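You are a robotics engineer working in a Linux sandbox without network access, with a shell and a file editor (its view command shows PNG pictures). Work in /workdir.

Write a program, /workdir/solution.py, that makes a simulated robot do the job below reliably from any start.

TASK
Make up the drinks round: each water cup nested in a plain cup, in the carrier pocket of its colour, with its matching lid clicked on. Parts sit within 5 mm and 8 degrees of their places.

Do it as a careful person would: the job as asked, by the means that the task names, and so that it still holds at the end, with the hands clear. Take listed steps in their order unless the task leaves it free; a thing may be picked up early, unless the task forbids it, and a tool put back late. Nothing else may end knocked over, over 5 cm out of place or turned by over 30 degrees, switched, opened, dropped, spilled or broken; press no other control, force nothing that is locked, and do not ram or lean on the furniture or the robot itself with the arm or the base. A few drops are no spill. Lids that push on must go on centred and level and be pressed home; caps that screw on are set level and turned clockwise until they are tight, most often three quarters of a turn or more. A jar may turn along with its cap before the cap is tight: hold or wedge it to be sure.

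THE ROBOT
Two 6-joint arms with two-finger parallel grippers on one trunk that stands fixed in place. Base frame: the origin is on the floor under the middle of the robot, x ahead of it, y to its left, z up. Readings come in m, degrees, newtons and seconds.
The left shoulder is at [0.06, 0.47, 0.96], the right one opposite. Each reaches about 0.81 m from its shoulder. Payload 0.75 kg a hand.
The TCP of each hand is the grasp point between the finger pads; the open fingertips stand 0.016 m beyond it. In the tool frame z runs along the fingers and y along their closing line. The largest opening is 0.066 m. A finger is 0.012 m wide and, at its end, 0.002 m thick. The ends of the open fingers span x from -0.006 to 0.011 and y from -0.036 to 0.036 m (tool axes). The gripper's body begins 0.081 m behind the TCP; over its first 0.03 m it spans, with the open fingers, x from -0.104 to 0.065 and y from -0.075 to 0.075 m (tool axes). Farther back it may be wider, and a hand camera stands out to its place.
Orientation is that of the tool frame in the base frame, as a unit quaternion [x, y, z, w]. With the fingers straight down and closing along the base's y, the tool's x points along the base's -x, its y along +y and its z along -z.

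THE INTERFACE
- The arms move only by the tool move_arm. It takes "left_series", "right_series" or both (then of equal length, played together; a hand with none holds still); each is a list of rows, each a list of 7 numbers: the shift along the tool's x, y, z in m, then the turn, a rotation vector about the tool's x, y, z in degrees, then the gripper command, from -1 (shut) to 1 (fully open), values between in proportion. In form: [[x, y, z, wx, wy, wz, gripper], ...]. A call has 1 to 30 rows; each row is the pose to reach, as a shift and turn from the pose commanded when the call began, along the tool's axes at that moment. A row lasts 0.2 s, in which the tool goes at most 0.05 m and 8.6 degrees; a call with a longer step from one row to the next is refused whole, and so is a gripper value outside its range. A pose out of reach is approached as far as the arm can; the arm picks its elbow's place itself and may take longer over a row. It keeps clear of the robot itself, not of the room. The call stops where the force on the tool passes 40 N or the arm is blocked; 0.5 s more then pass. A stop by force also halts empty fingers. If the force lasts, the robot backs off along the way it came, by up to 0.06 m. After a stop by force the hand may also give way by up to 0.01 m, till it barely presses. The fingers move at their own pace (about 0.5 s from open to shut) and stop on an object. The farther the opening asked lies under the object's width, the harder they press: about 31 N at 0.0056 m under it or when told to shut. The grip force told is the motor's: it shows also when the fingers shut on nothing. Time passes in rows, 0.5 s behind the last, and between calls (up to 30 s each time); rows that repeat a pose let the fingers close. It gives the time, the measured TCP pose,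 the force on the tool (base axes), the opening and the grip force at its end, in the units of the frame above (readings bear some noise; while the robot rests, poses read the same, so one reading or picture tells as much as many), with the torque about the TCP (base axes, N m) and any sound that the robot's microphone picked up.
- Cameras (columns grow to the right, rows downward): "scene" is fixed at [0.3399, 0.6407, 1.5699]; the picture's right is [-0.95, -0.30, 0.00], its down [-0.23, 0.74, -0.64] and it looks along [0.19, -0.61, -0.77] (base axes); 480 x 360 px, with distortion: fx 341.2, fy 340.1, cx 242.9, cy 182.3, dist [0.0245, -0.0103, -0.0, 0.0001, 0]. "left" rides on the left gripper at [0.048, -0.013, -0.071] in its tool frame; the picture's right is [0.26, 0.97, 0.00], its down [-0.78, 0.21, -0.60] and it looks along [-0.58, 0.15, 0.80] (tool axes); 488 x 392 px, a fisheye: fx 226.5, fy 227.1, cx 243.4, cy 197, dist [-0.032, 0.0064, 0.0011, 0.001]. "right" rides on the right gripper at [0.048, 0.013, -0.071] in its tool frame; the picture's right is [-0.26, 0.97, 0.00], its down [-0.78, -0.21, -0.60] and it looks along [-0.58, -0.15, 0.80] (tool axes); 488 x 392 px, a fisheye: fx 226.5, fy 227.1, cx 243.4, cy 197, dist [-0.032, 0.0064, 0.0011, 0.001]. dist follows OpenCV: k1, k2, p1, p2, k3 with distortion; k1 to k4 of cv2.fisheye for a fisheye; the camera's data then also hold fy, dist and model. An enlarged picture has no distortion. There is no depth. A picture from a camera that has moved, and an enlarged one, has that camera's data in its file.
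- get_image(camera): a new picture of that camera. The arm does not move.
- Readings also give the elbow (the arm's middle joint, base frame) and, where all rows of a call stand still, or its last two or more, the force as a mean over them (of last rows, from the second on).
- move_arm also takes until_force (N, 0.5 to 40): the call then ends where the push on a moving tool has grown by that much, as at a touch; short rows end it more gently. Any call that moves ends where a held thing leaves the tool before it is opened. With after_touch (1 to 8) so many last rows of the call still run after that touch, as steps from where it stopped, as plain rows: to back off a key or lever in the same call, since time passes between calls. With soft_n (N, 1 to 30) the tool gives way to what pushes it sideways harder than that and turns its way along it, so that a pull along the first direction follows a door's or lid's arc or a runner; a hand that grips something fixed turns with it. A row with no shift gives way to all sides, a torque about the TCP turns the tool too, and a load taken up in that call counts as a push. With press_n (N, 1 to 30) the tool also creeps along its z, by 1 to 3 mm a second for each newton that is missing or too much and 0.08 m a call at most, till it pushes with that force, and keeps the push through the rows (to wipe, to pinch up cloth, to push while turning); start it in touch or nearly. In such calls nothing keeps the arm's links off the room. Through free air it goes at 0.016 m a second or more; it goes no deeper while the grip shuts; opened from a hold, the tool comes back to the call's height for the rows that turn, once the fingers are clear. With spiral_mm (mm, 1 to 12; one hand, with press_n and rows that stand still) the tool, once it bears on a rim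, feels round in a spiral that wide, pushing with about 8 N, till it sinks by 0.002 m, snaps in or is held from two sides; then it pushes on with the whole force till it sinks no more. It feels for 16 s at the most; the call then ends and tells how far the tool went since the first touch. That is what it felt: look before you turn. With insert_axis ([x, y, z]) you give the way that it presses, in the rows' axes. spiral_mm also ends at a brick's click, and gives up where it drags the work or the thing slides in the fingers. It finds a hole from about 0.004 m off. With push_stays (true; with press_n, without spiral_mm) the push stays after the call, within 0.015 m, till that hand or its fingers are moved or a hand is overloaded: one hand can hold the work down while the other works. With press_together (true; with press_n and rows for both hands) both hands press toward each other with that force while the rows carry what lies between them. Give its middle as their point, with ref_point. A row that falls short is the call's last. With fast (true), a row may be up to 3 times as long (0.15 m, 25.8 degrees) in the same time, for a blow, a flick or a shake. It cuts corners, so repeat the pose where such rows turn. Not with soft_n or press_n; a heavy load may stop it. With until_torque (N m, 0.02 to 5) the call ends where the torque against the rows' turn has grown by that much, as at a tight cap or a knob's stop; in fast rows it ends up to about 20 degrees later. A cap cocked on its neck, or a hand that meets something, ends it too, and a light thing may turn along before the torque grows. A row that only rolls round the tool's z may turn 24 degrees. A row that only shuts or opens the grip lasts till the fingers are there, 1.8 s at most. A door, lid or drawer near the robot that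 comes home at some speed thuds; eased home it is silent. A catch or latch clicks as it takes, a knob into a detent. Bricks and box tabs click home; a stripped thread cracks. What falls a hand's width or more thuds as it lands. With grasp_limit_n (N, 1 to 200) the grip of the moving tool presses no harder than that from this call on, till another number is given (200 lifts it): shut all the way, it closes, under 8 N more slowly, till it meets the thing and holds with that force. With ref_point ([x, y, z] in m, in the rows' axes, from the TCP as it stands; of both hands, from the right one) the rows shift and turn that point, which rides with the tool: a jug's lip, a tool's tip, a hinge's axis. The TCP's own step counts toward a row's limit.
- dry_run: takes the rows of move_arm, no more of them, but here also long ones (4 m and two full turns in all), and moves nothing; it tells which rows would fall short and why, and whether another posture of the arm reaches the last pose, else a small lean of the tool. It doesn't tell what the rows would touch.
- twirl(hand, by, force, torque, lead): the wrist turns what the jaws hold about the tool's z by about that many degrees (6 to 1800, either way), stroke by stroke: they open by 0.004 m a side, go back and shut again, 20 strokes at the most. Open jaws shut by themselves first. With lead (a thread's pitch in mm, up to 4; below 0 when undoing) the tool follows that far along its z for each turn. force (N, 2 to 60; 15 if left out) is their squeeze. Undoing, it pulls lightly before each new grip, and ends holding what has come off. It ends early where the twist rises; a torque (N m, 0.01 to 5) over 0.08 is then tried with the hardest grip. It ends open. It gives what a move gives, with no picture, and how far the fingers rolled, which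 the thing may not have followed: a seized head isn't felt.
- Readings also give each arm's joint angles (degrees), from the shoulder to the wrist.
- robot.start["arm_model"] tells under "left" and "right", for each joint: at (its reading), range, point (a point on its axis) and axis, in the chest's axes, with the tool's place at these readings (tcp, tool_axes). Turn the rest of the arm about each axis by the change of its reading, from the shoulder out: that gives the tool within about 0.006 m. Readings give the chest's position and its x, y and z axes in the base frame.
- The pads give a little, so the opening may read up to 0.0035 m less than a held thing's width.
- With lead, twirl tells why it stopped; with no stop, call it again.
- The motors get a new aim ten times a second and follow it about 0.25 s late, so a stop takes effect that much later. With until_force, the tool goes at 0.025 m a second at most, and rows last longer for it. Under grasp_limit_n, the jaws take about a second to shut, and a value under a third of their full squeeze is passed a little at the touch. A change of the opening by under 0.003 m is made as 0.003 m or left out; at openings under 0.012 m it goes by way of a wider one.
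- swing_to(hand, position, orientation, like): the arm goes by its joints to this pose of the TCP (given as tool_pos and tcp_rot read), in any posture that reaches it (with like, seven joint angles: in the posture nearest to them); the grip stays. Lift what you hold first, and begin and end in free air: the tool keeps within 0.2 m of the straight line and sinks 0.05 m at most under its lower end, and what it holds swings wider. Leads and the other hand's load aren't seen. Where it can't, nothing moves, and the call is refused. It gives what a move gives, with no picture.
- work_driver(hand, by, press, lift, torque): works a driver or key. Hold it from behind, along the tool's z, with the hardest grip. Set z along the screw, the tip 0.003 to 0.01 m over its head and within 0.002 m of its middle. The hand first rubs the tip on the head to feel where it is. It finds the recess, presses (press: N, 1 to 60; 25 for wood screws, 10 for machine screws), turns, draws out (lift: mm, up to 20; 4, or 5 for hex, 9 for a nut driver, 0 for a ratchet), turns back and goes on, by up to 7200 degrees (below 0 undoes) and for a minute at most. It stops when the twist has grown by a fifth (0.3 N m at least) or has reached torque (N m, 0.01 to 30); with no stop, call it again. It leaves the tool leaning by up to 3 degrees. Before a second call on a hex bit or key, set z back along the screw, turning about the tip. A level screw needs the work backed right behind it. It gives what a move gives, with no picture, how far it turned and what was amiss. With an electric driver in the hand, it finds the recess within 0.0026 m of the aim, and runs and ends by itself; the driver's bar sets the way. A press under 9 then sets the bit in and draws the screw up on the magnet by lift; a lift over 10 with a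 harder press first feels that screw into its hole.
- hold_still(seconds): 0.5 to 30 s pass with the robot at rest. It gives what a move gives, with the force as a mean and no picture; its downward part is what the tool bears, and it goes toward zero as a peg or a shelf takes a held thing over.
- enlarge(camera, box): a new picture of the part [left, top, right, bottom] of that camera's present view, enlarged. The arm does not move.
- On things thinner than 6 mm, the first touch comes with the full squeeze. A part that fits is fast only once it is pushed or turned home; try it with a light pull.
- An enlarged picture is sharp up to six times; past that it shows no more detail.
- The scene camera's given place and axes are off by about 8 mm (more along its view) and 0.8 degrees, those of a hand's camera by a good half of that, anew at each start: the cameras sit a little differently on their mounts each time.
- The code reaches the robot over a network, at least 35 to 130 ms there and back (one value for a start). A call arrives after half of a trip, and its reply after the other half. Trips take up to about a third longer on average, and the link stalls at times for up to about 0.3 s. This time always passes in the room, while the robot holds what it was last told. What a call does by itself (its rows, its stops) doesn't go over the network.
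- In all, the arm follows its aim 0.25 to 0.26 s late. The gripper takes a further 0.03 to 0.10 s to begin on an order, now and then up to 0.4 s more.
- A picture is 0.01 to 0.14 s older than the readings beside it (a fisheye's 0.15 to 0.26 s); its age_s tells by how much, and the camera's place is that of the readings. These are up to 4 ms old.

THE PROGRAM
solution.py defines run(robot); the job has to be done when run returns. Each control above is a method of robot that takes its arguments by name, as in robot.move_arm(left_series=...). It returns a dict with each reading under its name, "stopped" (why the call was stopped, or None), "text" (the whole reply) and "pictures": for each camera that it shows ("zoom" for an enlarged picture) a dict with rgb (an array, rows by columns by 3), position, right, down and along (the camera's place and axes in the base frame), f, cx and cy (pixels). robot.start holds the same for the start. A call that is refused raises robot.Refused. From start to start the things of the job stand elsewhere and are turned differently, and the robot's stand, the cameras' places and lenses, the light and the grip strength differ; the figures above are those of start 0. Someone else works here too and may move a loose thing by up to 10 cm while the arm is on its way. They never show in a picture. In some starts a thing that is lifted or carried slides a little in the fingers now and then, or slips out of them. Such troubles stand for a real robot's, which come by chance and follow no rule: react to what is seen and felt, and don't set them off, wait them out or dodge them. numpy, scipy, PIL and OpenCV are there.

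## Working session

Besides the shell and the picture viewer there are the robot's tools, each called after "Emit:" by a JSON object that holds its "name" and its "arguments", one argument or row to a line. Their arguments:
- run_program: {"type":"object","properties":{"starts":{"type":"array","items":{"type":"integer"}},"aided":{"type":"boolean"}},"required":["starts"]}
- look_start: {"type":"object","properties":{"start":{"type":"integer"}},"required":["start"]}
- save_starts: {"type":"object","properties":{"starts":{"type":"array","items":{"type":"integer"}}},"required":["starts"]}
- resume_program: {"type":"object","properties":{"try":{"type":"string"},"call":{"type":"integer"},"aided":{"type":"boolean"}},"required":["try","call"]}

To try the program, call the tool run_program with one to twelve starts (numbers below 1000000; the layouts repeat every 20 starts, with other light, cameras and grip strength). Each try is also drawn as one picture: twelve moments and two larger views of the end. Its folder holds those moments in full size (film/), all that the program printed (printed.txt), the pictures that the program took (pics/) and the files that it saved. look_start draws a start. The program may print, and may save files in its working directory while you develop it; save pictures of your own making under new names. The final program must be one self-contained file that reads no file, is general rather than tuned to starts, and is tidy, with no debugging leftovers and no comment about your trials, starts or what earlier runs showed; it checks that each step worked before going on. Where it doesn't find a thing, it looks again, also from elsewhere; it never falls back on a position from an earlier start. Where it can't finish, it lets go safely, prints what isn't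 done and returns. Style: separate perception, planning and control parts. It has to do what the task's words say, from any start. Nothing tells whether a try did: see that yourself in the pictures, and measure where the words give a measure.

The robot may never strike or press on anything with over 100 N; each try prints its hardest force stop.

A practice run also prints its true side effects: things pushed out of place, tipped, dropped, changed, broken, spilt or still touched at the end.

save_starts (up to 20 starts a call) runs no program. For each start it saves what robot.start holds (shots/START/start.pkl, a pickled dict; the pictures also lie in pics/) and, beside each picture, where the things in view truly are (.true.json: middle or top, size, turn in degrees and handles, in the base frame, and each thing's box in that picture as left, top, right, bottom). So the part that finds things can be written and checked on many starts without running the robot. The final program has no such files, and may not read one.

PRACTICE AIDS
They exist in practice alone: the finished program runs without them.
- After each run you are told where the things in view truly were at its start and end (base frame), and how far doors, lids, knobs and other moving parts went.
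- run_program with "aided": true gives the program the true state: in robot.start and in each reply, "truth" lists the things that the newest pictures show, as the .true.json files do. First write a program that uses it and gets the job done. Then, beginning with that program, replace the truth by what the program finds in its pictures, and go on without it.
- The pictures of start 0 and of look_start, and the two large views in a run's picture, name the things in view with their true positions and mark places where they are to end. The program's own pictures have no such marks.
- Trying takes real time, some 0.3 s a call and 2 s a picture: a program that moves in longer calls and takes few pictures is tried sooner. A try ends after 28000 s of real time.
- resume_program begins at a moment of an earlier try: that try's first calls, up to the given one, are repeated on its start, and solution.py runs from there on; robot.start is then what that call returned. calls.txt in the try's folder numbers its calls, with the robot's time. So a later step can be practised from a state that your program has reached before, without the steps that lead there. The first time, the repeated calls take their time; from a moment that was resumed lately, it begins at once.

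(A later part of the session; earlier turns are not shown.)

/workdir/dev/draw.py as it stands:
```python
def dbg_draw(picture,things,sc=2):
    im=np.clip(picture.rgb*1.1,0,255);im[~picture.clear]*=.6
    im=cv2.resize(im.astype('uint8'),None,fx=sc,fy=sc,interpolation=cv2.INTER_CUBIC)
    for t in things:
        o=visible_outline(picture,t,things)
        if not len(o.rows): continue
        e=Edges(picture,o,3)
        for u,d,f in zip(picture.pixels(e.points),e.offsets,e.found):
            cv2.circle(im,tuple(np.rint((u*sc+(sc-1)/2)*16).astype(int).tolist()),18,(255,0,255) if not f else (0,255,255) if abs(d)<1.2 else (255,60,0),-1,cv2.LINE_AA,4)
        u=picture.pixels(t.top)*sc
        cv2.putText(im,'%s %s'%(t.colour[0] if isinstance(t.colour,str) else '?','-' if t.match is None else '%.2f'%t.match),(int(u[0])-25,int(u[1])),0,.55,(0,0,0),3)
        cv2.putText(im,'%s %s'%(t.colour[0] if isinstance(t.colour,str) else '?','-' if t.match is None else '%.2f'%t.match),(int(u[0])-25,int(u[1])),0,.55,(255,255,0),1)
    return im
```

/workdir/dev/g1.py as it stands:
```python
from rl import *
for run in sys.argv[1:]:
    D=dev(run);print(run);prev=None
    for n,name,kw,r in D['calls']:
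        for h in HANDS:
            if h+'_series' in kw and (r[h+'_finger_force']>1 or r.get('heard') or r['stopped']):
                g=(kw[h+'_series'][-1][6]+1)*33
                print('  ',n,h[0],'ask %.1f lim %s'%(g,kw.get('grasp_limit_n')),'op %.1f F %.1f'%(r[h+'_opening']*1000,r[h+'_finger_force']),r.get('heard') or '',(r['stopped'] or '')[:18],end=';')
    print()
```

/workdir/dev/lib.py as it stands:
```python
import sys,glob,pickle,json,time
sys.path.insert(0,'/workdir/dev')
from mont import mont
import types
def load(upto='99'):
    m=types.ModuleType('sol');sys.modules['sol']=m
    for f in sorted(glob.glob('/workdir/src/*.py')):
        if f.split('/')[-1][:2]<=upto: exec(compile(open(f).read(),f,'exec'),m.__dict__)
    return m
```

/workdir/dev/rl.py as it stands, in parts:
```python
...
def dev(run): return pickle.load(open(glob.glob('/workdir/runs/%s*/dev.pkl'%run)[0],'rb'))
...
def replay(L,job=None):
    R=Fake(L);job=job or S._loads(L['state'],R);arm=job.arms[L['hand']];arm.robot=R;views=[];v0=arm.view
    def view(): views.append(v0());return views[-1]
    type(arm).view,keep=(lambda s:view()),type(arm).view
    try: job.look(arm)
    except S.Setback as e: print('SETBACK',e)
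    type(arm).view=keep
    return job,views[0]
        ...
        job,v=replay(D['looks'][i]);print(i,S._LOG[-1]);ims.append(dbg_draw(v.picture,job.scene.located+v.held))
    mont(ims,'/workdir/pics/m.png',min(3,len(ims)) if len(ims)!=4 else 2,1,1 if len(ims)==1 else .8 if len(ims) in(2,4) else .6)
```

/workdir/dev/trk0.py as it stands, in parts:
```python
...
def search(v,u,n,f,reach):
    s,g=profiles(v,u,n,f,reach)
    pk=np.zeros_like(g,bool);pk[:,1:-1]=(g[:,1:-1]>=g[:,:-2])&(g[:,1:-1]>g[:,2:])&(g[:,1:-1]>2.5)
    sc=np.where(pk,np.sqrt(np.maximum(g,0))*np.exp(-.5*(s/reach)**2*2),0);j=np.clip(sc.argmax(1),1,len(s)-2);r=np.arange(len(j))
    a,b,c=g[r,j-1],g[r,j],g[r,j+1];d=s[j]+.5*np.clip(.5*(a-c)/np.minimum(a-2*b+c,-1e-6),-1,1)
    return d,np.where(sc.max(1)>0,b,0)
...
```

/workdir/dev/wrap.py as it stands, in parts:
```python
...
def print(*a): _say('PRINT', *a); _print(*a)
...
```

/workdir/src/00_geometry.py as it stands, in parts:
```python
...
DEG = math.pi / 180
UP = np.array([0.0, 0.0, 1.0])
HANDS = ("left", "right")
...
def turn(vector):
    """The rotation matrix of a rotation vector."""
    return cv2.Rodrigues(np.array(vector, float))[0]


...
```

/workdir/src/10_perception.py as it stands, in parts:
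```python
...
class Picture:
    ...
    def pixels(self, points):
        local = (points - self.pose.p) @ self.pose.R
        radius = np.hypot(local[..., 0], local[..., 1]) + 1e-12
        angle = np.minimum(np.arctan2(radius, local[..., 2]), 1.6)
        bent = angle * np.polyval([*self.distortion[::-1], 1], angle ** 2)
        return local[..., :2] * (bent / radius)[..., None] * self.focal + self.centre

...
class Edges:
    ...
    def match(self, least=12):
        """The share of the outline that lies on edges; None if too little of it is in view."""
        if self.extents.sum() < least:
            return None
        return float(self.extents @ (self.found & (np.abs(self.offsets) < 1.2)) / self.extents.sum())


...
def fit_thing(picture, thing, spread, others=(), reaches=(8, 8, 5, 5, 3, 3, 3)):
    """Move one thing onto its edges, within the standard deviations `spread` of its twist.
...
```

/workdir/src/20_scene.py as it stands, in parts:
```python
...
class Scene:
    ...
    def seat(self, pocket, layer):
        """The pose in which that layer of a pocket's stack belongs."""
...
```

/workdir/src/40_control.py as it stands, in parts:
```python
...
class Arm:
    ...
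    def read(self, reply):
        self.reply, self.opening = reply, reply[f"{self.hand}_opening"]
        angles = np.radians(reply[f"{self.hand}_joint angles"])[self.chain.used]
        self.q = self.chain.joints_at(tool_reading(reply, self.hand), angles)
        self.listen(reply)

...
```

```bash
cd /workdir/dev; cat > z1.py <<'EOF'
from rl import *
for run in sys.argv[1:]:
    D=dev(run);last={}
    print(run)
    for i,L in enumerate(D['looks']):
        for t in L['truth'] or []:
            p=t['centre']
            if t['name'] in('water cup','cup lid') and p[2]>.795 and p[2]<(.82 if t['name']=='water cup' else .852):
                key=(t['name'],round(p[0]/.045),round(p[1]/.045))
                if abs(last.get(key,0)-p[2])>.0008: print('  look',i,'#',L['n'],t['name'],p,t['tilt'])
                last[key]=p[2]
EOF
export OMP_NUM_THREADS=1; python3 z1.py 016_start26 016_start23 016_start27 | head -70
```

```text
016_start26
  look 44 # 126 water cup [0.536, -0.022, 0.804] 0
  look 48 # 138 water cup [0.536, -0.022, 0.806] 0
  look 51 # 146 water cup [0.536, -0.022, 0.807] 0
  look 51 # 146 water cup [0.536, -0.114, 0.804] 0
  look 55 # 155 water cup [0.536, -0.022, 0.808] 0
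  look 58 # 163 water cup [0.444, -0.024, 0.802] 0
  look 62 # 172 water cup [0.536, -0.022, 0.809] 0
  look 65 # 180 water cup [0.444, -0.116, 0.802] 0
  look 71 # 194 cup lid [0.537, -0.022, 0.85] 1
  look 72 # 203 water cup [0.536, -0.023, 0.81] 0
  look 72 # 203 water cup [0.444, -0.024, 0.803] 0
  look 72 # 203 cup lid [0.536, -0.023, 0.845] 0
  look 78 # 217 cup lid [0.536, -0.114, 0.848] 1
  look 79 # 225 water cup [0.536, -0.023, 0.811] 0
  look 79 # 225 water cup [0.535, -0.115, 0.802] 0
  look 79 # 225 water cup [0.444, -0.116, 0.803] 0
  look 79 # 225 cup lid [0.536, -0.023, 0.846] 0
  look 79 # 225 cup lid [0.535, -0.115, 0.838] 0
  look 85 # 240 cup lid [0.444, -0.024, 0.846] 1
  look 86 # 247 water cup [0.535, -0.115, 0.803] 0
  look 86 # 247 water cup [0.443, -0.025, 0.802] 0
  look 86 # 247 cup lid [0.536, -0.023, 0.847] 0
  look 86 # 247 cup lid [0.444, -0.024, 0.847] 1
  look 87 # 256 water cup [0.536, -0.023, 0.812] 0
  look 87 # 256 water cup [0.443, -0.025, 0.801] 0
  look 87 # 256 cup lid [0.443, -0.025, 0.837] 0
  look 90 # 263 water cup [0.443, -0.025, 0.802] 0
  look 93 # 270 cup lid [0.444, -0.116, 0.847] 0
  look 94 # 278 water cup [0.443, -0.117, 0.802] 0
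  look 94 # 278 cup lid [0.443, -0.025, 0.838] 0
  look 94 # 278 cup lid [0.443, -0.117, 0.837] 0
016_start23
  look 51 # 147 water cup [0.578, -0.011, 0.805] 0
  look 58 # 165 water cup [0.577, -0.103, 0.805] 0
  look 65 # 182 water cup [0.487, -0.01, 0.802] 0
  look 72 # 199 water cup [0.486, -0.099, 0.802] 0
  look 84 # 230 cup lid [0.577, -0.011, 0.848] 0
  look 85 # 239 water cup [0.577, -0.012, 0.804] 0
  look 85 # 239 water cup [0.487, -0.01, 0.803] 0
  look 85 # 239 cup lid [0.577, -0.012, 0.84] 0
  look 88 # 246 water cup [0.486, -0.099, 0.803] 0
  look 91 # 253 cup lid [0.576, -0.103, 0.849] 1
  look 92 # 263 water cup [0.577, -0.012, 0.805] 0
  look 92 # 263 water cup [0.576, -0.104, 0.804] 0
  look 92 # 263 cup lid [0.576, -0.104, 0.839] 0
  look 98 # 278 cup lid [0.486, -0.009, 0.848] 0
  look 99 # 287 water cup [0.576, -0.104, 0.805] 0
  look 99 # 287 water cup [0.486, -0.01, 0.802] 0
  look 99 # 287 cup lid [0.576, -0.104, 0.84] 0
  look 99 # 287 cup lid [0.486, -0.01, 0.837] 0
  look 105 # 300 cup lid [0.485, -0.1, 0.845] 1
  look 106 # 308 water cup [0.484, -0.101, 0.802] 0
  look 106 # 308 cup lid [0.486, -0.01, 0.838] 0
  look 106 # 308 cup lid [0.484, -0.101, 0.837] 0
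016_start27
  look 51 # 138 water cup [0.582, -0.07, 0.805] 0
  look 58 # 158 water cup [0.579, -0.161, 0.803] 0
  look 65 # 177 water cup [0.491, -0.068, 0.803] 0
  look 72 # 194 water cup [0.489, -0.16, 0.805] 0
  look 78 # 209 cup lid [0.582, -0.071, 0.85] 1
  look 79 # 220 cup lid [0.58, -0.071, 0.84] 0
  look 85 # 235 cup lid [0.577, -0.162, 0.847] 0
  look 87 # 240 cup lid [0.579, -0.161, 0.848] 1
  look 88 # 251 water cup [0.578, -0.162, 0.802] 0
  look 88 # 251 cup lid [0.58, -0.071, 0.841] 0
  look 88 # 251 cup lid [0.578, -0.161, 0.846] 1
  look 89 # 260 cup lid [0.578, -0.162, 0.837] 0
  look 95 # 276 cup lid [0.491, -0.068, 0.847] 0
  look 96 # 285 water cup [0.489, -0.069, 0.802] 0
```

```bash
cd /workdir/dev; cat > z2.py <<'EOF'
from rl import *
import re
rows=[]
for path in sorted(glob.glob('/workdir/runs/01[56]_start*')):
    run=os.path.basename(path);D=pickle.load(open(path+'/dev.pkl','rb'));calls={c[0]:c for c in D['calls']}
    log=open(path+'/log.txt').read().split('\n');cur=None;info={}
    for l in log:
        m=re.match(r'TAKE (\w+) (.*?) \[.*pocket (\d)',l)
        if m: cur=dict(hand=m[1],name=m[2],pocket=int(m[3]),op=[],F=[])
        m=re.match(r'\s+#(\d+) ',l)
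        if m and cur and int(m[1]) in calls:
            r=calls[int(m[1])][3]
            if cur['hand']+'_opening' in r and r[cur['hand']+'_opening']<.058: cur['op'].append(r[cur['hand']+'_opening']*1000);cur['F'].append(r[cur['hand']+'_finger_force'])
        m=re.match(r' SEATED (.*?) \[.*\[([^\]]*)\]$',l)
        if m: cur['pos']=np.array(m[2].split(),float)/1000;info.setdefault(cur['pocket'],[]).append(cur)
    for p,st in info.items():
        z=None;sz=None
        for L in D['looks']:
            for t in L['truth'] or []:
                if np.hypot(*(np.array(t['centre'][:2])-st[-1]['pos'][:2]))<.025:
                    if t['name']=='cup lid' and t['centre'][2]<.86: z=t['centre'][2]
                    if t['name']=='plain cup': sz=t['size']
        rows.append((min(st[0]['op']),max(st[0]['F']),min(st[1]['op']),max(st[1]['F']),z,sz,run,p))
for r in sorted(rows): print('plain %.1f %.1f water %.1f %.1f lid'%r[:4],*r[4:])
EOF
export OMP_NUM_THREADS=1; python3 z2.py | awk 'NR<=34 || NR%3==0'
```

```text
plain 46.9 6.7 water 53.4 7.5 lid 0.847 [0.061, 0.061, 0.062] 016_start26 3
plain 47.9 9.2 water 51.8 8.2 lid 0.838 [0.061, 0.061, 0.062] 015_start12 3
plain 48.8 9.0 water 53.4 6.3 lid 0.838 [0.061, 0.061, 0.062] 015_start19 3
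plain 49.0 4.7 water 54.0 7.1 lid 0.838 [0.061, 0.061, 0.062] 016_start33 2
plain 49.0 11.2 water 54.0 6.3 lid 0.838 [0.061, 0.061, 0.062] 016_start29 3
plain 49.1 11.5 water 53.0 7.0 lid 0.838 [0.061, 0.061, 0.062] 016_start37 3
plain 49.5 4.4 water 54.2 6.5 lid 0.841 [0.061, 0.061, 0.062] 015_start19 2
plain 49.5 4.6 water 53.4 7.1 lid 0.838 [0.061, 0.061, 0.062] 016_start37 0
plain 49.6 4.3 water 54.3 6.4 lid 0.838 [0.061, 0.061, 0.062] 016_start29 2
plain 49.6 4.8 water 54.1 5.4 lid 0.838 [0.061, 0.061, 0.062] 015_start0 0
plain 49.9 10.2 water 53.0 7.4 lid 0.838 [0.061, 0.061, 0.062] 016_start22 3
plain 50.0 3.7 water 53.6 7.0 lid 0.838 [0.061, 0.061, 0.062] 015_start10 1
plain 50.0 4.2 water 54.4 6.0 lid 0.838 [0.061, 0.061, 0.062] 016_start25 1
plain 50.2 3.8 water 54.0 5.9 lid 0.838 [0.061, 0.061, 0.062] 016_start33 0
plain 50.2 4.3 water 53.5 8.0 lid 0.841 [0.061, 0.061, 0.062] 015_start12 0
plain 50.2 4.4 water 53.8 5.9 lid 0.84 [0.061, 0.061, 0.062] 016_start23 3
plain 50.4 3.8 water 53.5 7.1 lid 0.837 [0.061, 0.061, 0.062] 016_start29 1
plain 50.4 4.2 water 54.0 5.6 lid 0.837 [0.061, 0.061, 0.062] 016_start25 2
plain 50.4 4.2 water 54.1 6.1 lid 0.837 [0.061, 0.061, 0.062] 016_start23 2
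plain 50.6 3.9 water 52.9 7.6 lid 0.838 [0.061, 0.061, 0.062] 015_start16 3
plain 50.6 4.0 water 53.8 6.3 lid 0.837 [0.061, 0.061, 0.062] 015_start16 1
plain 50.6 4.3 water 54.0 9.0 lid 0.838 [0.061, 0.061, 0.062] 015_start0 2
plain 50.7 3.7 water 53.8 6.3 lid 0.84 [0.061, 0.061, 0.062] 016_start23 0
plain 50.7 3.7 water 54.1 6.2 lid 0.838 [0.061, 0.061, 0.062] 016_start23 1
plain 51.1 4.3 water 53.6 8.6 lid 0.838 [0.061, 0.061, 0.062] 015_start0 3
plain 51.2 3.5 water 52.8 7.2 lid 0.837 [0.061, 0.061, 0.062] 016_start35 2
plain 51.5 3.2 water 53.6 6.8 lid 0.837 [0.061, 0.061, 0.062] 015_start10 2
plain 51.5 3.3 water 53.6 6.9 lid 0.838 [0.061, 0.061, 0.062] 016_start26 2
plain 51.5 3.4 water 53.6 7.1 lid 0.838 [0.061, 0.061, 0.062] 016_start26 0
plain 51.8 2.5 water 53.3 6.9 lid 0.838 [0.061, 0.061, 0.062] 016_start25 3
plain 51.9 2.9 water 53.0 7.9 lid 0.839 [0.061, 0.061, 0.062] 016_start22 0
plain 52.1 2.7 water 54.0 6.1 lid 0.838 [0.061, 0.061, 0.062] 016_start33 1
plain 52.1 2.8 water 53.5 8.6 lid 0.838 [0.061, 0.061, 0.062] 016_start29 0
plain 52.1 2.8 water 53.8 6.1 lid 0.84 [0.061, 0.061, 0.062] 015_start12 1
plain 52.2 3.0 water 52.9 9.3 lid 0.838 [0.061, 0.061, 0.062] 015_start16 2
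plain 52.4 2.8 water 53.1 7.2 lid 0.838 [0.061, 0.061, 0.062] 015_start16 0
plain 52.5 2.8 water 52.8 7.8 lid 0.838 [0.061, 0.061, 0.062] 016_start28 1
plain 52.7 2.7 water 52.9 7.9 lid 0.838 [0.061, 0.061, 0.062] 015_start11 3
plain 52.8 2.8 water 53.0 8.2 lid 0.838 [0.061, 0.061, 0.062] 016_start22 2
plain 53.0 2.6 water 54.2 5.8 lid 0.84 [0.061, 0.061, 0.062] 016_start37 1
plain 53.5 2.2 water 53.0 7.2 lid 0.837 [0.061, 0.061, 0.062] 016_start22 1
plain 53.7 2.1 water 53.6 8.3 lid 0.837 [0.061, 0.061, 0.062] 016_start26 1
plain 53.8 2.3 water 53.5 7.3 lid 0.837 [0.061, 0.061, 0.062] 016_start38 2
plain 54.0 2.2 water 53.6 6.7 lid 0.841 [0.061, 0.061, 0.062] 015_start10 0
plain 54.6 1.7 water 53.3 6.9 lid 0.84 [0.061, 0.061, 0.062] 015_start0 1
plain 54.8 1.8 water 52.8 7.4 lid 0.838 [0.061, 0.061, 0.062] 016_start35 1
plain 55.2 1.7 water 52.8 8.4 lid 0.838 [0.061, 0.061, 0.062] 016_start27 0
```

```bash
cd /workdir/dev; export OMP_NUM_THREADS=1; python3 g1.py 016_start26 015_start12 015_start19 016_start29 016_start37 016_start22 016_start23 016_start25 016_start21| cut -c1-420; python3 - <<'EOF'
from rl import *
D=dev('016_start26')
for n,name,kw,r in D['calls'][22:34]:
    print(n,name,len(kw.get('right_series',[])),r.get('time_s'),r.get('right_opening'),r.get('right_finger_force'),r.get('right_ft_force'))
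EOF
```

```text
016_start26
   24 r ask 40.0 lim 3.0 op 49.0 F 6.7  ;   25 r ask 40.0 lim None op 46.9 F 5.2  ;   27 r ask 40.0 lim None op 46.9 F 4.6  ;   29 r ask 40.0 lim None op 46.9 F 4.6  ;   31 r ask 40.0 lim None op 46.9 F 4.8  ;   42 r ask 40.0 lim 3.0 op 51.5 F 2.7  ;   43 r ask 40.0 lim None op 51.7 F 2.5  ;   45 r ask 40.0 lim None op 51.7 F 3.3  ;   47 r ask 40.0 lim None op 51.7 F 2.8  ;   49 r ask 40.0 lim None op 51.5 F 2.4  ;  
015_start12
   24 l ask 40.0 lim 3.0 op 50.5 F 1.2  ;   25 l ask 40.0 lim None op 53.1 F 1.9  ;   27 l ask 40.0 lim None op 47.9 F 9.2  ;   29 l ask 40.0 lim None op 48.2 F 4.6  ;   30 l ask 40.0 lim None op 48.2 F 4.1  ;   32 l ask 40.0 lim None op 48.2 F 4.0  ;   43 l ask 40.0 lim 3.0 op 54.1 F 2.1  ;   46 l ask 40.0 lim None op 54.1 F 2.2  ;   48 l ask 40.0 lim None op 54.1 F 1.3  ;   50 l ask 40.0 lim None op 54.1 F 1.5  ;  
015_start19
   26 l ask 40.0 lim 3.0 op 49.5 F 4.0  ;   27 l ask 40.0 lim None op 49.5 F 4.0  ;   29 l ask 40.0 lim None op 49.5 F 4.0  ;   31 l ask 40.0 lim None op 49.5 F 4.4  ;   32 l ask 40.0 lim None op 49.5 F 3.9  ;   33 l ask 40.0 lim None op 49.5 F 3.9  ;   35 l ask 40.0 lim None op 49.5 F 4.1  ;   45 l ask 40.0 lim 3.0 op 49.1 F 9.0  ;   46 l ask 40.0 lim None op 48.8 F 4.4  ;   48 l ask 40.0 lim None op 49.1 F 4.4  ;  
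016_start29
   41 l ask 40.0 lim 3.0 op 49.0 F 11.2  ;   42 l ask 40.0 lim None op 49.3 F 4.2  ;   44 l ask 40.0 lim None op 49.3 F 4.6  ;   46 l ask 40.0 lim None op 49.3 F 4.7  ;   48 l ask 40.0 lim None op 49.3 F 4.0  ;   58 l ask 40.0 lim 3.0 op 49.6 F 3.7  ;   59 l ask 40.0 lim None op 49.8 F 4.2  ;   61 l ask 40.0 lim None op 49.8 F 3.9  ;   63 l ask 40.0 lim None op 49.8 F 3.6  ;   64 l ask 40.0 lim None op 49.8 F 4.3  ; 
016_start37
   31 l ask 40.0 lim 3.0 op 49.1 F 11.5  ;   32 l ask 40.0 lim None op 49.1 F 4.8  ;   34 l ask 40.0 lim None op 49.1 F 5.0  ;   36 l ask 40.0 lim None op 49.1 F 4.7  ;   38 l ask 40.0 lim None op 49.1 F 4.2  ;   48 l ask 40.0 lim 3.0 op 49.5 F 3.0  ;   49 l ask 40.0 lim None op 49.9 F 4.0  ;   51 l ask 40.0 lim None op 49.9 F 4.6  ;   53 l ask 40.0 lim None op 49.9 F 4.2  ;   55 l ask 40.0 lim None op 49.9 F 3.8  ; 
016_start22
   25 l ask 40.0 lim 3.0 op 51.0 F 10.2  ;   26 l ask 40.0 lim None op 49.9 F 4.7  ;   28 l ask 40.0 lim None op 49.9 F 4.2  ;   30 l ask 40.0 lim None op 49.9 F 4.1  ;   32 l ask 40.0 lim None op 50.2 F 4.4  ;   58 l ask 40.0 lim 3.0 op 52.8 F 2.8  ;   59 l ask 40.0 lim None op 52.8 F 2.7  ;   61 l ask 40.0 lim None op 52.8 F 2.6  ;   63 l ask 40.0 lim None op 52.8 F 2.4  ;   65 l ask 40.0 lim None op 52.8 F 2.4  ; 
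016_start23
   31 l ask 40.0 lim 3.0 op 50.7 F 3.5  ;   32 l ask 40.0 lim None op 50.7 F 3.2  ;   34 l ask 40.0 lim None op 50.7 F 3.7  ;   36 l ask 40.0 lim None op 50.7 F 3.1  ;   38 l ask 40.0 lim None op 50.7 F 3.5  ;   49 l ask 40.0 lim 3.0 op 53.0 F 1.9  ;   50 l ask 40.0 lim None op 53.0 F 1.6  ;   52 l ask 40.0 lim None op 53.0 F 1.6  ;   53 l ask 40.0 lim None op 53.0 F 2.1  ;   55 l ask 40.0 lim None op 53.3 F 1.9  ;  
016_start25
   30 l ask 40.0 lim 3.0 op 52.7 F 2.6  ;   31 l ask 40.0 lim None op 52.7 F 2.6  ;   33 l ask 40.0 lim None op 52.7 F 2.5  ;   35 l ask 40.0 lim None op 52.7 F 2.4  ;   37 l ask 40.0 lim None op 52.6 F 2.6  ;   38 l ask 40.0 lim None op 52.6 F 2.4  ;   48 l ask 40.0 lim 3.0 op 50.2 F 3.7  ;   49 l ask 40.0 lim None op 50.0 F 4.2  ;   51 l ask 40.0 lim None op 50.0 F 4.0  ;   53 l ask 40.0 lim None op 50.0 F 3.8  ;  
016_start21
   22 l ask 40.0 lim 3.0 op 54.9 F 1.3  ;   23 l ask 40.0 lim None op 54.2 F 2.0  ;   25 l ask 40.0 lim None op 54.2 F 1.1  ;   27 l ask 40.0 lim None op 54.2 F 1.4  ;   29 l ask 40.0 lim None op 54.2 F 1.1  ;   30 l ask 40.0 lim None op 54.2 F 1.8  ;   31 l ask 40.0 lim None op 53.9 F 1.5  ;   44 l ask 40.0 lim 3.0 op 53.9 F 2.3  ;   45 l ask 40.0 lim None op 54.9 F 1.3  ;   47 l ask 40.0 lim None op 54.6 F 1.5  ;  
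23 get_image 0 None None None None
24 move_arm 12 50.5 0.049 6.7 [2.0, 6.7, 0.3]
25 move_arm 12 53.5 0.0469 5.2 [2.5, 5.7, -5.3]
26 get_image 0 None None None None
27 move_arm 17 57.7 0.0469 4.6 [14.7, 14.3, -1.9]
28 get_image 0 None None None None
29 move_arm 11 60.6 0.0469 4.6 [3.7, 2.9, 4.0]
30 get_image 0 None None None None
31 move_arm 10 63.4 0.0469 4.8 [3.1, 2.2, 4.8]
32 move_arm 8 65.5 0.066 0.0 [-1.8, -2.3, -2.0]
33 move_arm 12 68.5 0.066 0.2 [0.9, 1.9, -5.4]
34 get_image 0 None None None None
```

```bash
cd /workdir/dev; export OMP_NUM_THREADS=1; cat > z3.py <<'EOF'
from rl import *
D=dev('016_start26');ims=[]
for i in (11,12,16,17,18,19,23,24,25,26,30,31,32,35,36,37):
    job,v=replay(D['looks'][i])
    out=[]
    for p,st in enumerate(job.scene.stacks):
        if st and np.linalg.norm(st[0].top-v.picture.pose.p)<.25:
            t=st[0];res=[]
            for a in (0,45):
              import copy
              c=copy.deepcopy(t);c.pose=job.scene.seat(p,0);c.pinch=turn(UP*(a*DEG-c.pose.yaw+30*DEG))[:,0]
              m=fit_thing(v.picture,c,np.r_[.003,.003,.0003,1*DEG,1*DEG,.001],[o for o in job.scene.things if o is not t]+v.held);res.append('%.3f m%.2f'%(c.squeeze,m))
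            out.append('p%d '%p+' '.join(res))
    print(i,out)
    if i in(11,37,18):
        px=v.picture.pixels(job.scene.stacks[3][0].top).astype(int);im=np.pad(np.clip(v.picture.rgb*1.3,0,255).astype(np.uint8),((90,90),(90,90),(0,0)))
        ims.append(cv2.resize(im[px[1]:px[1]+180,px[0]:px[0]+180],None,fx=2.4,fy=2.4,interpolation=cv2.INTER_CUBIC))
cv2.imwrite('/workdir/pics/m.png',np.hstack(ims)[...,::-1])
EOF
python3 z3.py
```

```text
11 ['p3 0.124 m0.63 0.094 m0.70']
12 ['p3 0.182 m0.00 0.182 m0.00']
16 ['p3 0.152 m0.84 0.143 m0.86']
17 ['p3 0.168 m0.81 0.165 m0.81']
18 ['p2 0.027 m0.94 0.011 m0.97', 'p3 0.152 m0.76 0.143 m0.84']
19 ['p3 0.165 m0.66 0.155 m0.80']
23 ['p3 0.182 m0.00 0.182 m0.00']
24 []
25 ['p2 0.115 m0.00 0.115 m0.00', 'p3 0.166 m0.80 0.170 m0.88']
26 ['p2 0.099 m0.69 0.106 m0.80', 'p3 0.175 m0.90 0.175 m0.95']
30 []
31 []
32 []
35 ['p0 0.114 m0.00 0.115 m0.00', 'p2 0.091 m0.76 0.075 m0.82', 'p3 0.172 m0.68 0.172 m0.72']
36 ['p0 0.102 m0.68 0.116 m0.79', 'p2 0.093 m0.79 0.099 m0.71', 'p3 0.169 m0.84 0.174 m0.88']
37 ['p0 0.117 m0.00 0.115 m0.00', 'p1 0.004 m0.98 0.007 m0.98', 'p2 0.061 m0.75 0.058 m0.86', 'p3 0.172 m0.74 0.172 m0.75']
```

View /workdir/pics/m.png

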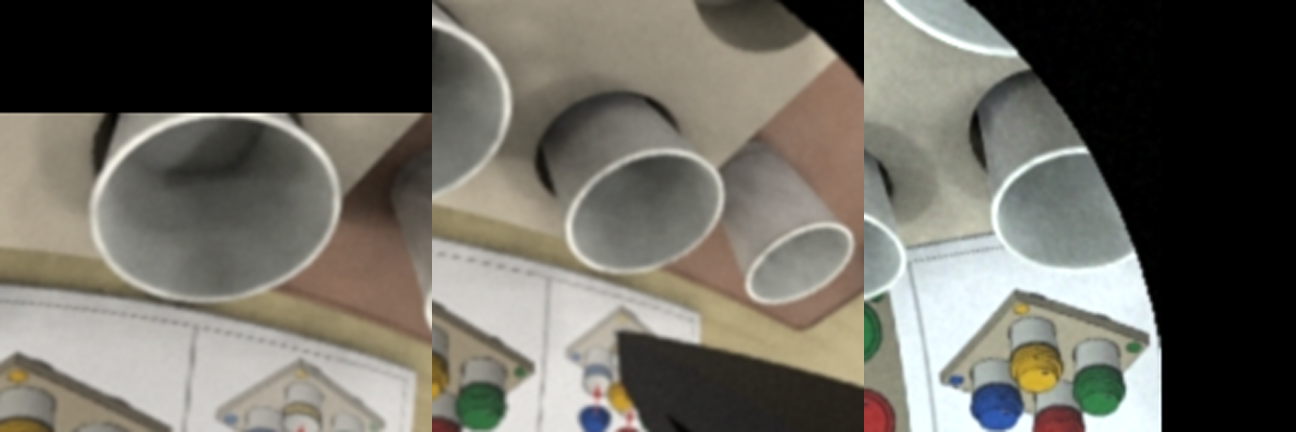

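```bash
cd /workdir/dev; export OMP_NUM_THREADS=1; cat > z3.py <<'EOF'
from rl import *
import copy
D=dev('016_start26');ims=[]
for i in (11,16,17,18,19,25,26,35,36,37):
    job,v=replay(D['looks'][i])
    out=[]
    for p,st in enumerate(job.scene.stacks):
        if st and np.linalg.norm(st[0].top-v.picture.pose.p)<.25:
            t=st[0];res=[]
            for a in (0,45,90,135):
              c=copy.deepcopy(t);c.squeeze=0;c.pose=job.scene.seat(p,0);c.pinch=turn(UP*(a*DEG-c.pose.yaw+20*DEG))[:,0]
              m=fit_thing(v.picture,c,np.r_[.003,.003,.0003,1*DEG,1*DEG,.001],[o for o in job.scene.things if o is not t]+v.held);res.append('%.3f/%.2f'%(c.squeeze,m))
            if m: out.append('p%d '%p+' '.join(res))
    print(i,out)
EOF
python3 z3.py; python3 - <<'EOF'
from rl import *
import collections
for path in sorted(glob.glob('/workdir/runs/01[34]_start*')):
    D=pickle.load(open(path+'/dev.pkl','rb'));res=collections.defaultdict(list);cur=None
    for n,name,kw,r in D['calls']:
        for h in HANDS:
            if h+'_series' in kw:
                g=(kw[h+'_series'][-1][6]+1)*33
                if kw.get('grasp_limit_n') and g<58: cur=[];res[(round(g),kw['grasp_limit_n'],len(kw[h+'_series']))].append(cur)
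                if g<58 and cur is not None: cur.append(r[h+'_opening']*1000)
    print(os.path.basename(path),{k:[round(min(c),1) for c in v] for k,v in res.items()})
EOF
```

```text
11 ['p3 0.013/0.68 0.013/0.74 0.037/0.97 0.042/1.00']
16 ['p3 0.018/0.94 0.006/0.91 0.032/0.98 0.027/0.97']
17 ['p3 0.007/0.90 0.003/0.85 0.026/0.90 0.023/0.93']
18 ['p2 -0.003/0.97 -0.007/0.97 -0.005/0.97 -0.004/0.97', 'p3 0.014/0.92 0.003/0.92 0.030/0.96 0.025/0.96']
19 ['p3 -0.001/0.97 -0.002/0.97 0.008/0.97 0.008/0.97']
25 ['p3 -0.001/0.91 -0.004/0.91 0.003/0.91 0.008/0.93']
26 ['p2 -0.003/0.90 -0.004/0.90 -0.003/0.90 0.000/0.90', 'p3 -0.001/0.95 -0.002/0.95 0.001/0.95 0.002/0.95']
35 ['p2 -0.008/0.97 -0.010/0.97 -0.010/0.97 -0.003/0.95', 'p3 0.019/0.86 0.001/0.86 0.001/0.86 0.024/0.91']
36 ['p0 -0.004/1.00 -0.003/1.00 0.004/1.00 0.001/1.00', 'p2 -0.011/0.93 -0.016/0.96 -0.011/0.93 0.001/0.90', 'p3 0.000/0.97 -0.002/0.97 0.006/0.94 0.007/0.97']
37 ['p1 -0.002/0.98 -0.004/0.98 -0.007/0.98 -0.001/0.97', 'p2 -0.012/0.96 -0.012/0.97 -0.012/0.94 -0.002/0.96', 'p3 0.020/0.91 0.001/0.91 -0.001/0.88 0.021/0.93']
013_start0 {(55, 10, 8): [54.2], (52, 10, 8): [51.4], (48, 10, 8): [49.3], (45, 10, 8): [46.0], (42, 10, 8): [43.3], (55, 30, 8): [55.7, 55.9], (52, 30, 8): [52.6, 52.8], (48, 30, 8): [49.0, 50.6], (45, 30, 8): [47.8], (42, 30, 8): [44.9]}
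013_start1 {(55, 10, 8): [54.2], (52, 10, 8): [52.2], (48, 10, 8): [49.3], (55, 30, 8): [55.3, 56.0], (52, 30, 8): [52.8, 52.8], (48, 30, 8): [49.3, 51.1], (45, 30, 8): [49.0], (42, 30, 8): [47.6], (39, 30, 8): [47.6], (35, 30, 8): [47.6]}
013_start10 {(55, 10, 8): [55.4], (52, 10, 8): [51.5], (48, 10, 8): [48.6], (45, 10, 8): [45.7], (55, 30, 8): [54.0, 55.4], (52, 30, 8): [50.0, 52.6], (48, 30, 8): [49.7, 50.0], (45, 30, 8): [47.2], (42, 30, 8): [44.6]}
013_start2 {(55, 10, 8): [55.0], (52, 10, 8): [52.3], (48, 10, 8): [49.5], (45, 10, 8): [47.2], (42, 10, 8): [44.5], (39, 10, 8): [42.9], (55, 30, 8): [54.6, 55.4], (52, 30, 8): [52.3, 53.4], (48, 30, 8): [49.9, 51.5], (45, 30, 8): [46.4, 49.5], (42, 30, 8): [44.5, 48.0], (39, 30, 8): [41.7, 48.0], (35, 30, 8): [48.0]}
013_start3 {(55, 10, 8): [53.5], (52, 10, 8): [51.5], (48, 10, 8): [49.0], (45, 10, 8): [45.7], (42, 10, 8): [43.2], (55, 30, 8): [55.3, 55.5], (52, 30, 8): [51.0, 50.0], (48, 30, 8): [47.0, 50.0], (45, 30, 8): [46.2, 47.5], (42, 30, 8): [44.5]}
013_start4 {(55, 10, 8): [54.5], (52, 10, 8): [51.7], (48, 10, 8): [49.0], (45, 10, 8): [46.3], (42, 10, 8): [43.9]}
014_start0 {(52, 4, 8): [54.4, 53.8, 52.6, 53.2, 52.7], (49, 4, 8): [52.0, 50.6, 53.8, 54.2, 52.3], (0, 2.5, 8): [50.4, 52.6, 50.6, 52.7, 54.2], (52, 7, 8): [52.4, 52.6, 52.3, 52.3, 51.6]}
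014_start1 {(52, 4, 8): [54.2, 53.6, 52.5, 51.1, 52.5], (49, 4, 8): [53.6, 53.2, 54.2, 54.9, 55.3], (0, 2.5, 8): [54.2, 54.6, 54.2, 54.9, 55.3], (52, 7, 8): [52.5, 52.5, 51.8, 52.2, 52.2]}
014_start10 {(52, 4, 8): [52.6, 52.2, 52.2, 52.2, 52.2], (49, 4, 8): [53.3, 51.8, 52.9, 53.6, 51.8], (0, 2.5, 8): [51.5, 51.5, 49.3, 51.8, 51.1], (52, 7, 8): [52.6, 52.6, 52.6, 51.5, 51.8]}
014_start3 {(52, 4, 8): [52.2, 51.2, 52.5, 51.5, 51.5], (49, 4, 8): [50.3, 50.0, 50.0, 51.0, 49.5], (0, 2.5, 8): [49.3, 54.0, 52.5, 52.0, 49.8], (52, 7, 8): [52.2, 52.0, 52.5, 51.5, 51.2]}
```

```bash
cd /workdir/dev; export OMP_NUM_THREADS=1; python3 - <<'EOF'
from rl import *
for path in sorted(glob.glob('/workdir/runs/012_start*'))+sorted(glob.glob('/workdir/runs/00[6-9]_start*')):
    D=pickle.load(open(path+'/dev.pkl','rb'));print(os.path.basename(path),end='');on=False;k=0
    for n,name,kw,r in D['calls']:
        for h in HANDS:
            if h+'_series' in kw:
                g=(kw[h+'_series'][-1][6]+1)*33
                if g>58: on=False;continue
                if not on: k+=1
                if k>6: continue
                if not on: print('\n  ',n,h[0],'ask %.1f lim %s:'%(g,kw.get('grasp_limit_n')),end='');on=True
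                print(' %.1f/%.1f'%(r[h+'_opening']*1000,r[h+'_finger_force'])+('!'+r['heard'] if r.get('heard') else '')+('S' if r['stopped'] else ''),end='')
    print()
EOF
python3 - <<'EOF'
import glob,re,numpy as np
big=[]
for path in sorted(glob.glob('/workdir/runs/01[56]_start*')):
    for l in open(path+'/log.txt'):
        m=re.search(r'HELD (\S+) sq\S+ \[([^\]]*)\] \[([^\]]*)\]',l)
        if m:
            p=np.array(m[2].split(),float);r=np.array(m[3].split(),float)
            if np.linalg.norm(p)>3.3 or np.linalg.norm(r[:2])>3.5: print(path[14:],l[:130].strip())
EOF
```

```text
012_start0
   24 l ask 49.0 lim 10.0: 49.4/5.9 49.8/2.4!crackS 49.2/2.4 49.2/1.8 49.2/1.3
   52 r ask 49.0 lim 10.0: 50.0/5.7 49.7/4.0 49.7/3.6 49.7/4.5 49.7/4.4
   70 r ask 49.0 lim 10.0: 49.4/4.4 49.2/4.5 49.2/3.7 49.2/4.1 49.2/4.3 49.2/3.9 49.3/4.4
   91 r ask 49.0 lim 10.0: 49.6/4.5 49.4/4.3 49.4/4.7 49.4/4.0 49.4/4.2
012_start10
   24 l ask 49.0 lim 10.0: 49.7/1.6!crackS
   36 l ask 49.0 lim 10.0: 48.6/0.1S
   46 l ask 49.0 lim 10.0: 48.2/1.8S
   56 l ask 49.0 lim 10.0: 48.2/2.0S
   68 l ask 49.0 lim 10.0: 42.8/10.1S
   79 l ask 49.0 lim 10.0: 49.0/0.1S
012_start14
   36 l ask 49.0 lim 10.0: 50.2/5.7 49.6/3.8 49.6/4.6 49.6/4.1 49.8/4.5
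   54 l ask 49.0 lim 10.0: 50.0/6.1 49.3/4.4 49.3/5.0 49.3/5.2 49.3/4.9 49.6/4.9
   72 l ask 49.0 lim 10.0: 50.0/6.1 49.3/4.7 49.3/4.8 49.3/4.9 49.3/5.2 49.3/4.5 49.3/5.1 49.3/5.4
   92 l ask 49.0 lim 10.0: 50.4/6.3 49.6/4.6 49.3/3.8 49.3/4.0 49.3/3.6 49.3/3.8 49.3/3.8 49.3/3.9
   113 r ask 49.0 lim 10.0: 53.8/7.4 52.5/7.6 52.5/8.0 52.5/8.0 52.5/8.3 52.5/9.0 52.5/7.9 52.5/8.3
   133 r ask 49.0 lim 10.0: 53.8/7.8 52.5/8.2 52.5/8.1 52.5/8.3 52.5/8.2 52.5/7.8
012_start4
   26 l ask 49.0 lim 10.0: 50.2/6.2 49.7/4.4 49.7/5.0 49.7/4.2 49.7/4.5 49.7/4.2 49.7/4.4 49.7/4.2
   46 l ask 49.0 lim 10.0: 50.0/6.1 49.3/4.6 49.3/4.7 49.3/4.5 49.3/4.5 49.3/5.0
   67 l ask 49.0 lim 10.0: 50.2/5.7 49.9/4.8 49.9/4.6 49.9/4.2 49.9/4.1 49.9/4.7
   86 l ask 49.0 lim 10.0: 49.9/6.0 49.3/5.1 49.3/4.3 49.3/4.2 49.5/5.1
   105 r ask 49.0 lim 10.0: 53.6/7.4 52.7/8.3 52.7/7.8 52.7/7.7 52.7/7.9
   124 r ask 49.0 lim 10.0: 53.5/7.5 52.6/8.4 52.6/8.7 52.6/8.3 52.6/8.3 52.6/7.9
006_start14
   34 l ask 0.0 lim 10.0: 49.3/7.0 45.1/8.5
007_start14
   34 l ask 0.0 lim 1.5: 51.4/6.8 50.2/3.9 50.4/4.0 50.4/3.0
   42 l ask 0.0 lim 4: 50.4/3.7 50.4/4.4 50.4/3.4 50.4/4.2 47.0/7.7 45.6/7.3
008_start14
   35 l ask 53.0 lim 10.0: 52.5/2.5S 52.5/2.2
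   44 l ask 53.0 lim 10.0: 52.7/2.2S 52.7/1.4
   53 l ask 53.0 lim 10.0: 52.9/1.9S 52.9/2.1
   62 l ask 53.0 lim 10.0: 52.9/2.0S 52.7/1.5
   71 l ask 53.0 lim 10.0: 52.5/2.6S 52.5/2.3
   80 l ask 53.0 lim 10.0: 52.9/1.9S 52.9/1.4
009_start14
   35 l ask 49.0 lim 10.0: 50.2/5.8 49.6/4.4 49.6/4.2 49.6/4.2 49.6/4.6 49.6/4.3
   54 l ask 49.0 lim 10.0: 50.4/6.6 49.3/5.1 49.3/4.9 49.3/4.7 49.3/5.0 49.3/4.6 49.3/5.2
   74 l ask 49.0 lim 10.0: 50.6/7.7 49.8/4.4 49.8/4.8 49.8/4.2 49.8/4.6 49.8/5.0
   93 l ask 49.0 lim 10.0: 50.4/6.8 49.6/4.6 49.6/4.4 49.6/4.8 49.6/4.4 49.6/4.2
   113 r ask 49.0 lim 10.0: 53.1/8.2 52.1/8.6 52.1/8.3 52.1/8.4 52.1/8.3 52.1/8.2 52.1/8.1 52.1/9.1 52.3/8.1
   136 r ask 49.0 lim 10.0: 53.3/8.2 52.7/7.7 52.3/8.0 52.3/8.7 52.3/8.3 52.3/8.2 52.3/8.2 52.3/8.4
015_start12 #28 LOOK10 l t53 [0.2 0.  0.3] [0.  0.1 0. ] HELD 0.86 sq0.116 [-0.9 -0.1  5.4] [-0.4 -2.4  0. ] C:100 ywc:93
015_start12 #118 LOOK44 r t219 [-0.   0.2 -0.2] [ 0. -0. -0.] HELD 0.95 sq0.114 [3.1 1.2 1. ] [ 1.7 -3.   0. ] C:100 gl:100 yl:90 gwc:100 rl
015_start16 #108 LOOK39 l t198 [-0.1 -0.3  0.6] [-0.1 -0.  -0. ] HELD 0.88 sq0.093 [ 3.3  2.5 -3.6] [ 1.7 -1.4  0. ] bwc:100 ywc:82
016_start25 #86 LOOK32 r t166 [-0.4  0.5  0.1] [ 0.  0. -0.] HELD 0.82 sq0.107 [-1.   0.2  4.4] [-0.2 -3.5  0. ] C:97 ywc:98 pc:97 pc:100
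016_start33 #51 LOOK18 l t95 [ 0.   0.2 -0.1] [-0.1 -0.   0. ] HELD 0.81 sq0.124 [0.4 0.8 3.6] [ 0.6 -1.1 -0. ] C:99
016_start33 #133 LOOK47 r t248 [-0.1  0.1  0.3] [-0.  0.  0.] HELD 0.85 sq0.089 [-3.9  0.3 -0.8] [0.4 3.  0. ] pc:95 bwc:90
016_start35 #273 LOOK94 r t498 [0.2 0.2 0.3] [-0.  0. -0.] HELD 0.92 sq-0.002 [ 0.7  0.  -0. ] [-0.1 -4.9 -0. ] C:91 pc:89 rl:93
016_start37 #75 LOOK27 l t140 [-0.2 -0.2 -0.1] [ 0.1  0.1 -0.1] HELD 0.92 sq0.104 [ 3.3 -0.6  0.2] [ 0.2 -0.8 -0. ] C:99 pc:100
016_start37 #197 LOOK71 l t373 [ 0.1 -0.2 -0.5] [ 0.1  0.  -0.1] HELD 0.85 sq0.010 [0.4 0.  0.1] [ 0.3 -4.1 -0. ] C:95 pc:100 rwc:87 ywc:100
016_start37 #266 LOOK91 l t491 [-0.   0.2 -0.5] [-0.1  0.  -0. ] HELD 0.92 sq0.003 [1.1 1.4 3. ] [ 0.1  0.  -0. ] C:91 bl:79 yl:86
016_start38 #98 LOOK37 r t192 [-0.1  0.3 -0.1] [-0.  -0.1 -0. ] HELD 0.86 sq0.126 [-0.  -4.  -2.1] [-3.9  0.3  0. ] C:96 pc:89 pc:100
```

```bash
cd /workdir/dev; export OMP_NUM_THREADS=1; ls; python3 - <<'EOF'
from rl import *
D=dev('016_start26')
print({k:v for k,v in D['calls'][22][3].items() if k!='truth'})
print(D['calls'][23][3])
print({k:v for k,v in D['looks'][3]['pic'].items() if k!='rgb'})
D=dev('008_start14')
for c in D['calls']:
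    if c[3].get('stopped'): print(c[0],len(c[2]['left_series']),{k:v for k,v in c[3].items() if not k.startswith(('right','chest'))});break
EOF
cat exp_grip*.py 2>/dev/null | head -50
```

```text
build.py
draw.py
e1.py
e2.py
e3.py
e4.py
e5.py
ed.py
ev.py
g1.py
k1.py
kin0.py
lib.py
mont.py
p1.py
q1.py
q2.py
q3.py
rl.py
t1.py
t2.py
t3.py
t4.py
t5.py
t6.py
t7.py
t8.py
trk0.py
wrap.py
xbase.py
z.py
z1.py
z2.py
z3.py
{'stopped': None, 'taken': ''}
{'stopped': None, 'time_s': 50.5, 'left_tool_pos': [0.3014, 0.4128, 1.04], 'left_tcp_rot': [0.142, 0.988, -0.005, 0.051], 'left_ft_force': [5.4, -1.6, 0.2], 'left_mean force': [5.0, -1.69, 0.12], 'left_wrist_torque': [-0.02, -0.15, 0.03], 'left_opening': 0.066, 'left_finger_force': 0.0, 'left_joint angles': [13.4, -24.8, 0.0, 118.3, 0.0, 80.6, -3.1], 'left_elbow': [-0.01, 0.487, 1.2572], 'right_tool_pos': [0.3166, 0.167, 0.8261], 'right_tcp_rot': [-0.474, 0.808, 0.221, 0.272], 'right_ft_force': [2.0, 6.7, 0.3], 'right_mean force': [2.57, 5.89, 0.22], 'right_wrist_torque': [-0.3, 0.12, 0.01], 'right_opening': 0.049, 'right_finger_force': 6.7, 'right_joint angles': [67.7, 53.9, 0.0, 58.0, 2.5, 27.3, 5.1], 'right_elbow': [0.1649, -0.213, 1.089], "right joints allow a turn about the tool's z of": [170.0, -180.0], 'chest position': [0.0001, 0.0, 0.9599], 'chest axes': [[1.0, 0.0, 0.0], [0.0, 1.0, 0.0], [0.0, 0.0, 1.0]], 'truth': [{'name': 'cup carrier', 'centre': [0.49, -0.069, 0.771], 'size': [0.188, 0.188, 0.032], 'yaw': -89.0, 'tilt': 0, 'foot_top_z': [0.755, 0.787]}, {'name': 'plain cup', 'centre': [0.52, 0.08, 0.786], 'size': [0.061, 0.061, 0.062], 'yaw': -142.0, 'tilt': 0, 'foot_top_z': [0.755, 0.817]}, {'name': 'water cup', 'centre': [0.404, -0.375, 0.786], 'size': [0.061, 0.061, 0.062], 'yaw': -89.0, 'tilt': 0, 'foot_top_z': [0.755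, 0.817]}, {'name': 'plain cup', 'centre': [0.477, 0.27, 0.786], 'size': [0.061, 0.061, 0.062], 'yaw': -93.0, 'tilt': 0, 'foot_top_z': [0.755, 0.817]}, {'name': 'water cup', 'centre': [0.318, -0.367, 0.786], 'size': [0.061, 0.061, 0.062], 'yaw': 80.0, 'tilt': 0, 'foot_top_z': [0.755, 0.817]}, {'name': 'plain cup', 'centre': [0.397, 0.13, 0.786], 'size': [0.061, 0.061, 0.062], 'yaw': -89.0, 'tilt': 0, 'foot_top_z': [0.755, 0.817]}, {'name': 'water cup', 'centre': [0.582, -0.385, 0.786], 'size': [0.061, 0.061, 0.062], 'yaw': -45.0, 'tilt': 0, 'foot_top_z': [0.755, 0.817]}, {'name': 'plain cup', 'centre': [0.31, 0.17, 0.786], 'size': [0.061, 0.061, 0.062], 'yaw': 95.0, 'tilt': 0, 'foot_top_z': [0.755, 0.817]}, {'name': 'water cup', 'centre': [0.568, -0.258, 0.786], 'size': [0.061, 0.061, 0.062], 'yaw': -124.0, 'tilt': 0, 'foot_top_z': [0.755, 0.817]}, {'name': 'cup lid', 'centre': [0.337, -0.116, 0.763], 'size': [0.066, 0.066, 0.017], 'yaw': -89.0, 'tilt': 0, 'foot_top_z': [0.755, 0.772]}, {'name': 'cup lid', 'centre': [0.335, 0.064, 0.763], 'size': [0.066, 0.066, 0.017], 'yaw': -89.0, 'tilt': 0, 'foot_top_z': [0.755, 0.772]}, {'name': 'cup lid', 'centre': [0.424, -0.261, 0.763], 'size': [0.066, 0.066, 0.017], 'yaw': 43.0, 'tilt': 0, 'foot_top_z': [0.755, 0.772]}, {'name': 'cup lid', 'centre': [0.336, -0.026, 0.763], 'size': [0.066, 0.066, 0.017], 'yaw': -89.0, 'tilt': 0, 'foot_top_z': [0.755, 0.772]}, {'name': 'drinks tray', 'centre': [0.445, -0.07, 0.754], 'size': [0.74, 0.32, 0.008], 'yaw': -89.0, 'tilt': 0, 'foot_top_z': [0.75, 0.758]}]}
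{'position': array([ 0.2, -0.3,  1.1]), 'right': array([-0.5,  0.9,  0.1]), 'down': array([0.7, 0.3, 0.7]), 'along': array([ 0.6,  0.4, -0.7]), 'f': 226.5, 'cx': 243.4, 'cy': 197.0, 'fy': 227.1, 'dist': array([-0.,  0.,  0.,  0.]), 'model': 'fisheye', 'age_s': 0.219}
35 8 {'stopped': 'stopped in row 8 (left hand): the held thing left the tool; the commanded pose is now the measured one', 'time_s': 65.3, 'left_tool_pos': [0.508, 0.1671, 0.8261], 'left_tcp_rot': [0.341, 0.882, -0.081, 0.315], 'left_ft_force': [-0.1, -1.5, -1.7], 'left_mean force': [-0.04, -0.18, -0.72], 'left_wrist_torque': [-0.07, -0.24, 0.01], 'left_opening': 0.0525, 'left_finger_force': 2.5, 'left_joint angles': [33.6, 29.8, 0.0, 103.9, 8.5, 8.4, -16.8], 'left_elbow': [0.227, 0.359, 1.191], "left joints allow a turn about the tool's z of": [160.0, -190.0], 'stopped in row 8 (left hand)': 'the held thing left the tool; the commanded pose is now the measured one', 'truth': [{'name': 'cup carrier', 'centre': [0.487, 0.016, 0.771], 'size': [0.188, 0.188, 0.032], 'yaw': -91.0, 'tilt': 0, 'foot_top_z': [0.755, 0.787]}, {'name': 'plain cup', 'centre': [0.512, 0.178, 0.786], 'size': [0.061, 0.061, 0.062], 'yaw': 167.0, 'tilt': 0, 'foot_top_z': [0.755, 0.817]}, {'name': 'water cup', 'centre': [0.306, -0.217, 0.786], 'size': [0.061, 0.061, 0.062], 'yaw': -156.0, 'tilt': 0, 'foot_top_z': [0.755, 0.817]}, {'name': 'plain cup', 'centre': [0.502, 0.358, 0.786], 'size': [0.061, 0.061, 0.062], 'yaw': 133.0, 'tilt': 0, 'foot_top_z': [0.755, 0.817]}, {'name': 'water cup', 'centre': [0.418, -0.154, 0.786], 'size': [0.061, 0.061, 0.062], 'yaw': 165.0, 'tilt': 0, 'foot_top_z': [0.755, 0.817]}, {'name': 'plain cup', 'centre': [0.319, 0.298, 0.786], 'size': [0.061, 0.061, 0.062], 'yaw': -172.0, 'tilt': 0, 'foot_top_z': [0.755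, 0.817]}, {'name': 'water cup', 'centre': [0.474, -0.296, 0.786], 'size': [0.061, 0.061, 0.062], 'yaw': -95.0, 'tilt': 0, 'foot_top_z': [0.755, 0.817]}, {'name': 'plain cup', 'centre': [0.4, 0.322, 0.786], 'size': [0.061, 0.061, 0.062], 'yaw': -91.0, 'tilt': 0, 'foot_top_z': [0.755, 0.817]}, {'name': 'water cup', 'centre': [0.553, -0.184, 0.786], 'size': [0.061, 0.061, 0.062], 'yaw': 99.0, 'tilt': 0, 'foot_top_z': [0.755, 0.817]}, {'name': 'cup lid', 'centre': [0.327, -0.036, 0.763], 'size': [0.066, 0.066, 0.017], 'yaw': -1.0, 'tilt': 0, 'foot_top_z': [0.755, 0.772]}, {'name': 'cup lid', 'centre': [0.335, 0.152, 0.763], 'size': [0.066, 0.066, 0.017], 'yaw': -91.0, 'tilt': 0, 'foot_top_z': [0.755, 0.772]}, {'name': 'cup lid', 'centre': [0.332, -0.118, 0.763], 'size': [0.066, 0.066, 0.017], 'yaw': -91.0, 'tilt': 0, 'foot_top_z': [0.755, 0.772]}, {'name': 'cup lid', 'centre': [0.334, 0.062, 0.763], 'size': [0.066, 0.066, 0.017], 'yaw': -91.0, 'tilt': 0, 'foot_top_z': [0.755, 0.772]}, {'name': 'drinks tray', 'centre': [0.442, 0.016, 0.754], 'size': [0.74, 0.32, 0.008], 'yaw': -91.0, 'tilt': 0, 'foot_top_z': [0.75, 0.758]}, {'name': 'drinks leaflet', 'centre': [0.75, 0.108, 0.883], 'size': [0.42, 0.193, 0.265], 'yaw': -97.0, 'tilt': 0, 'foot_top_z': [0.75, 1.015]}]}
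```

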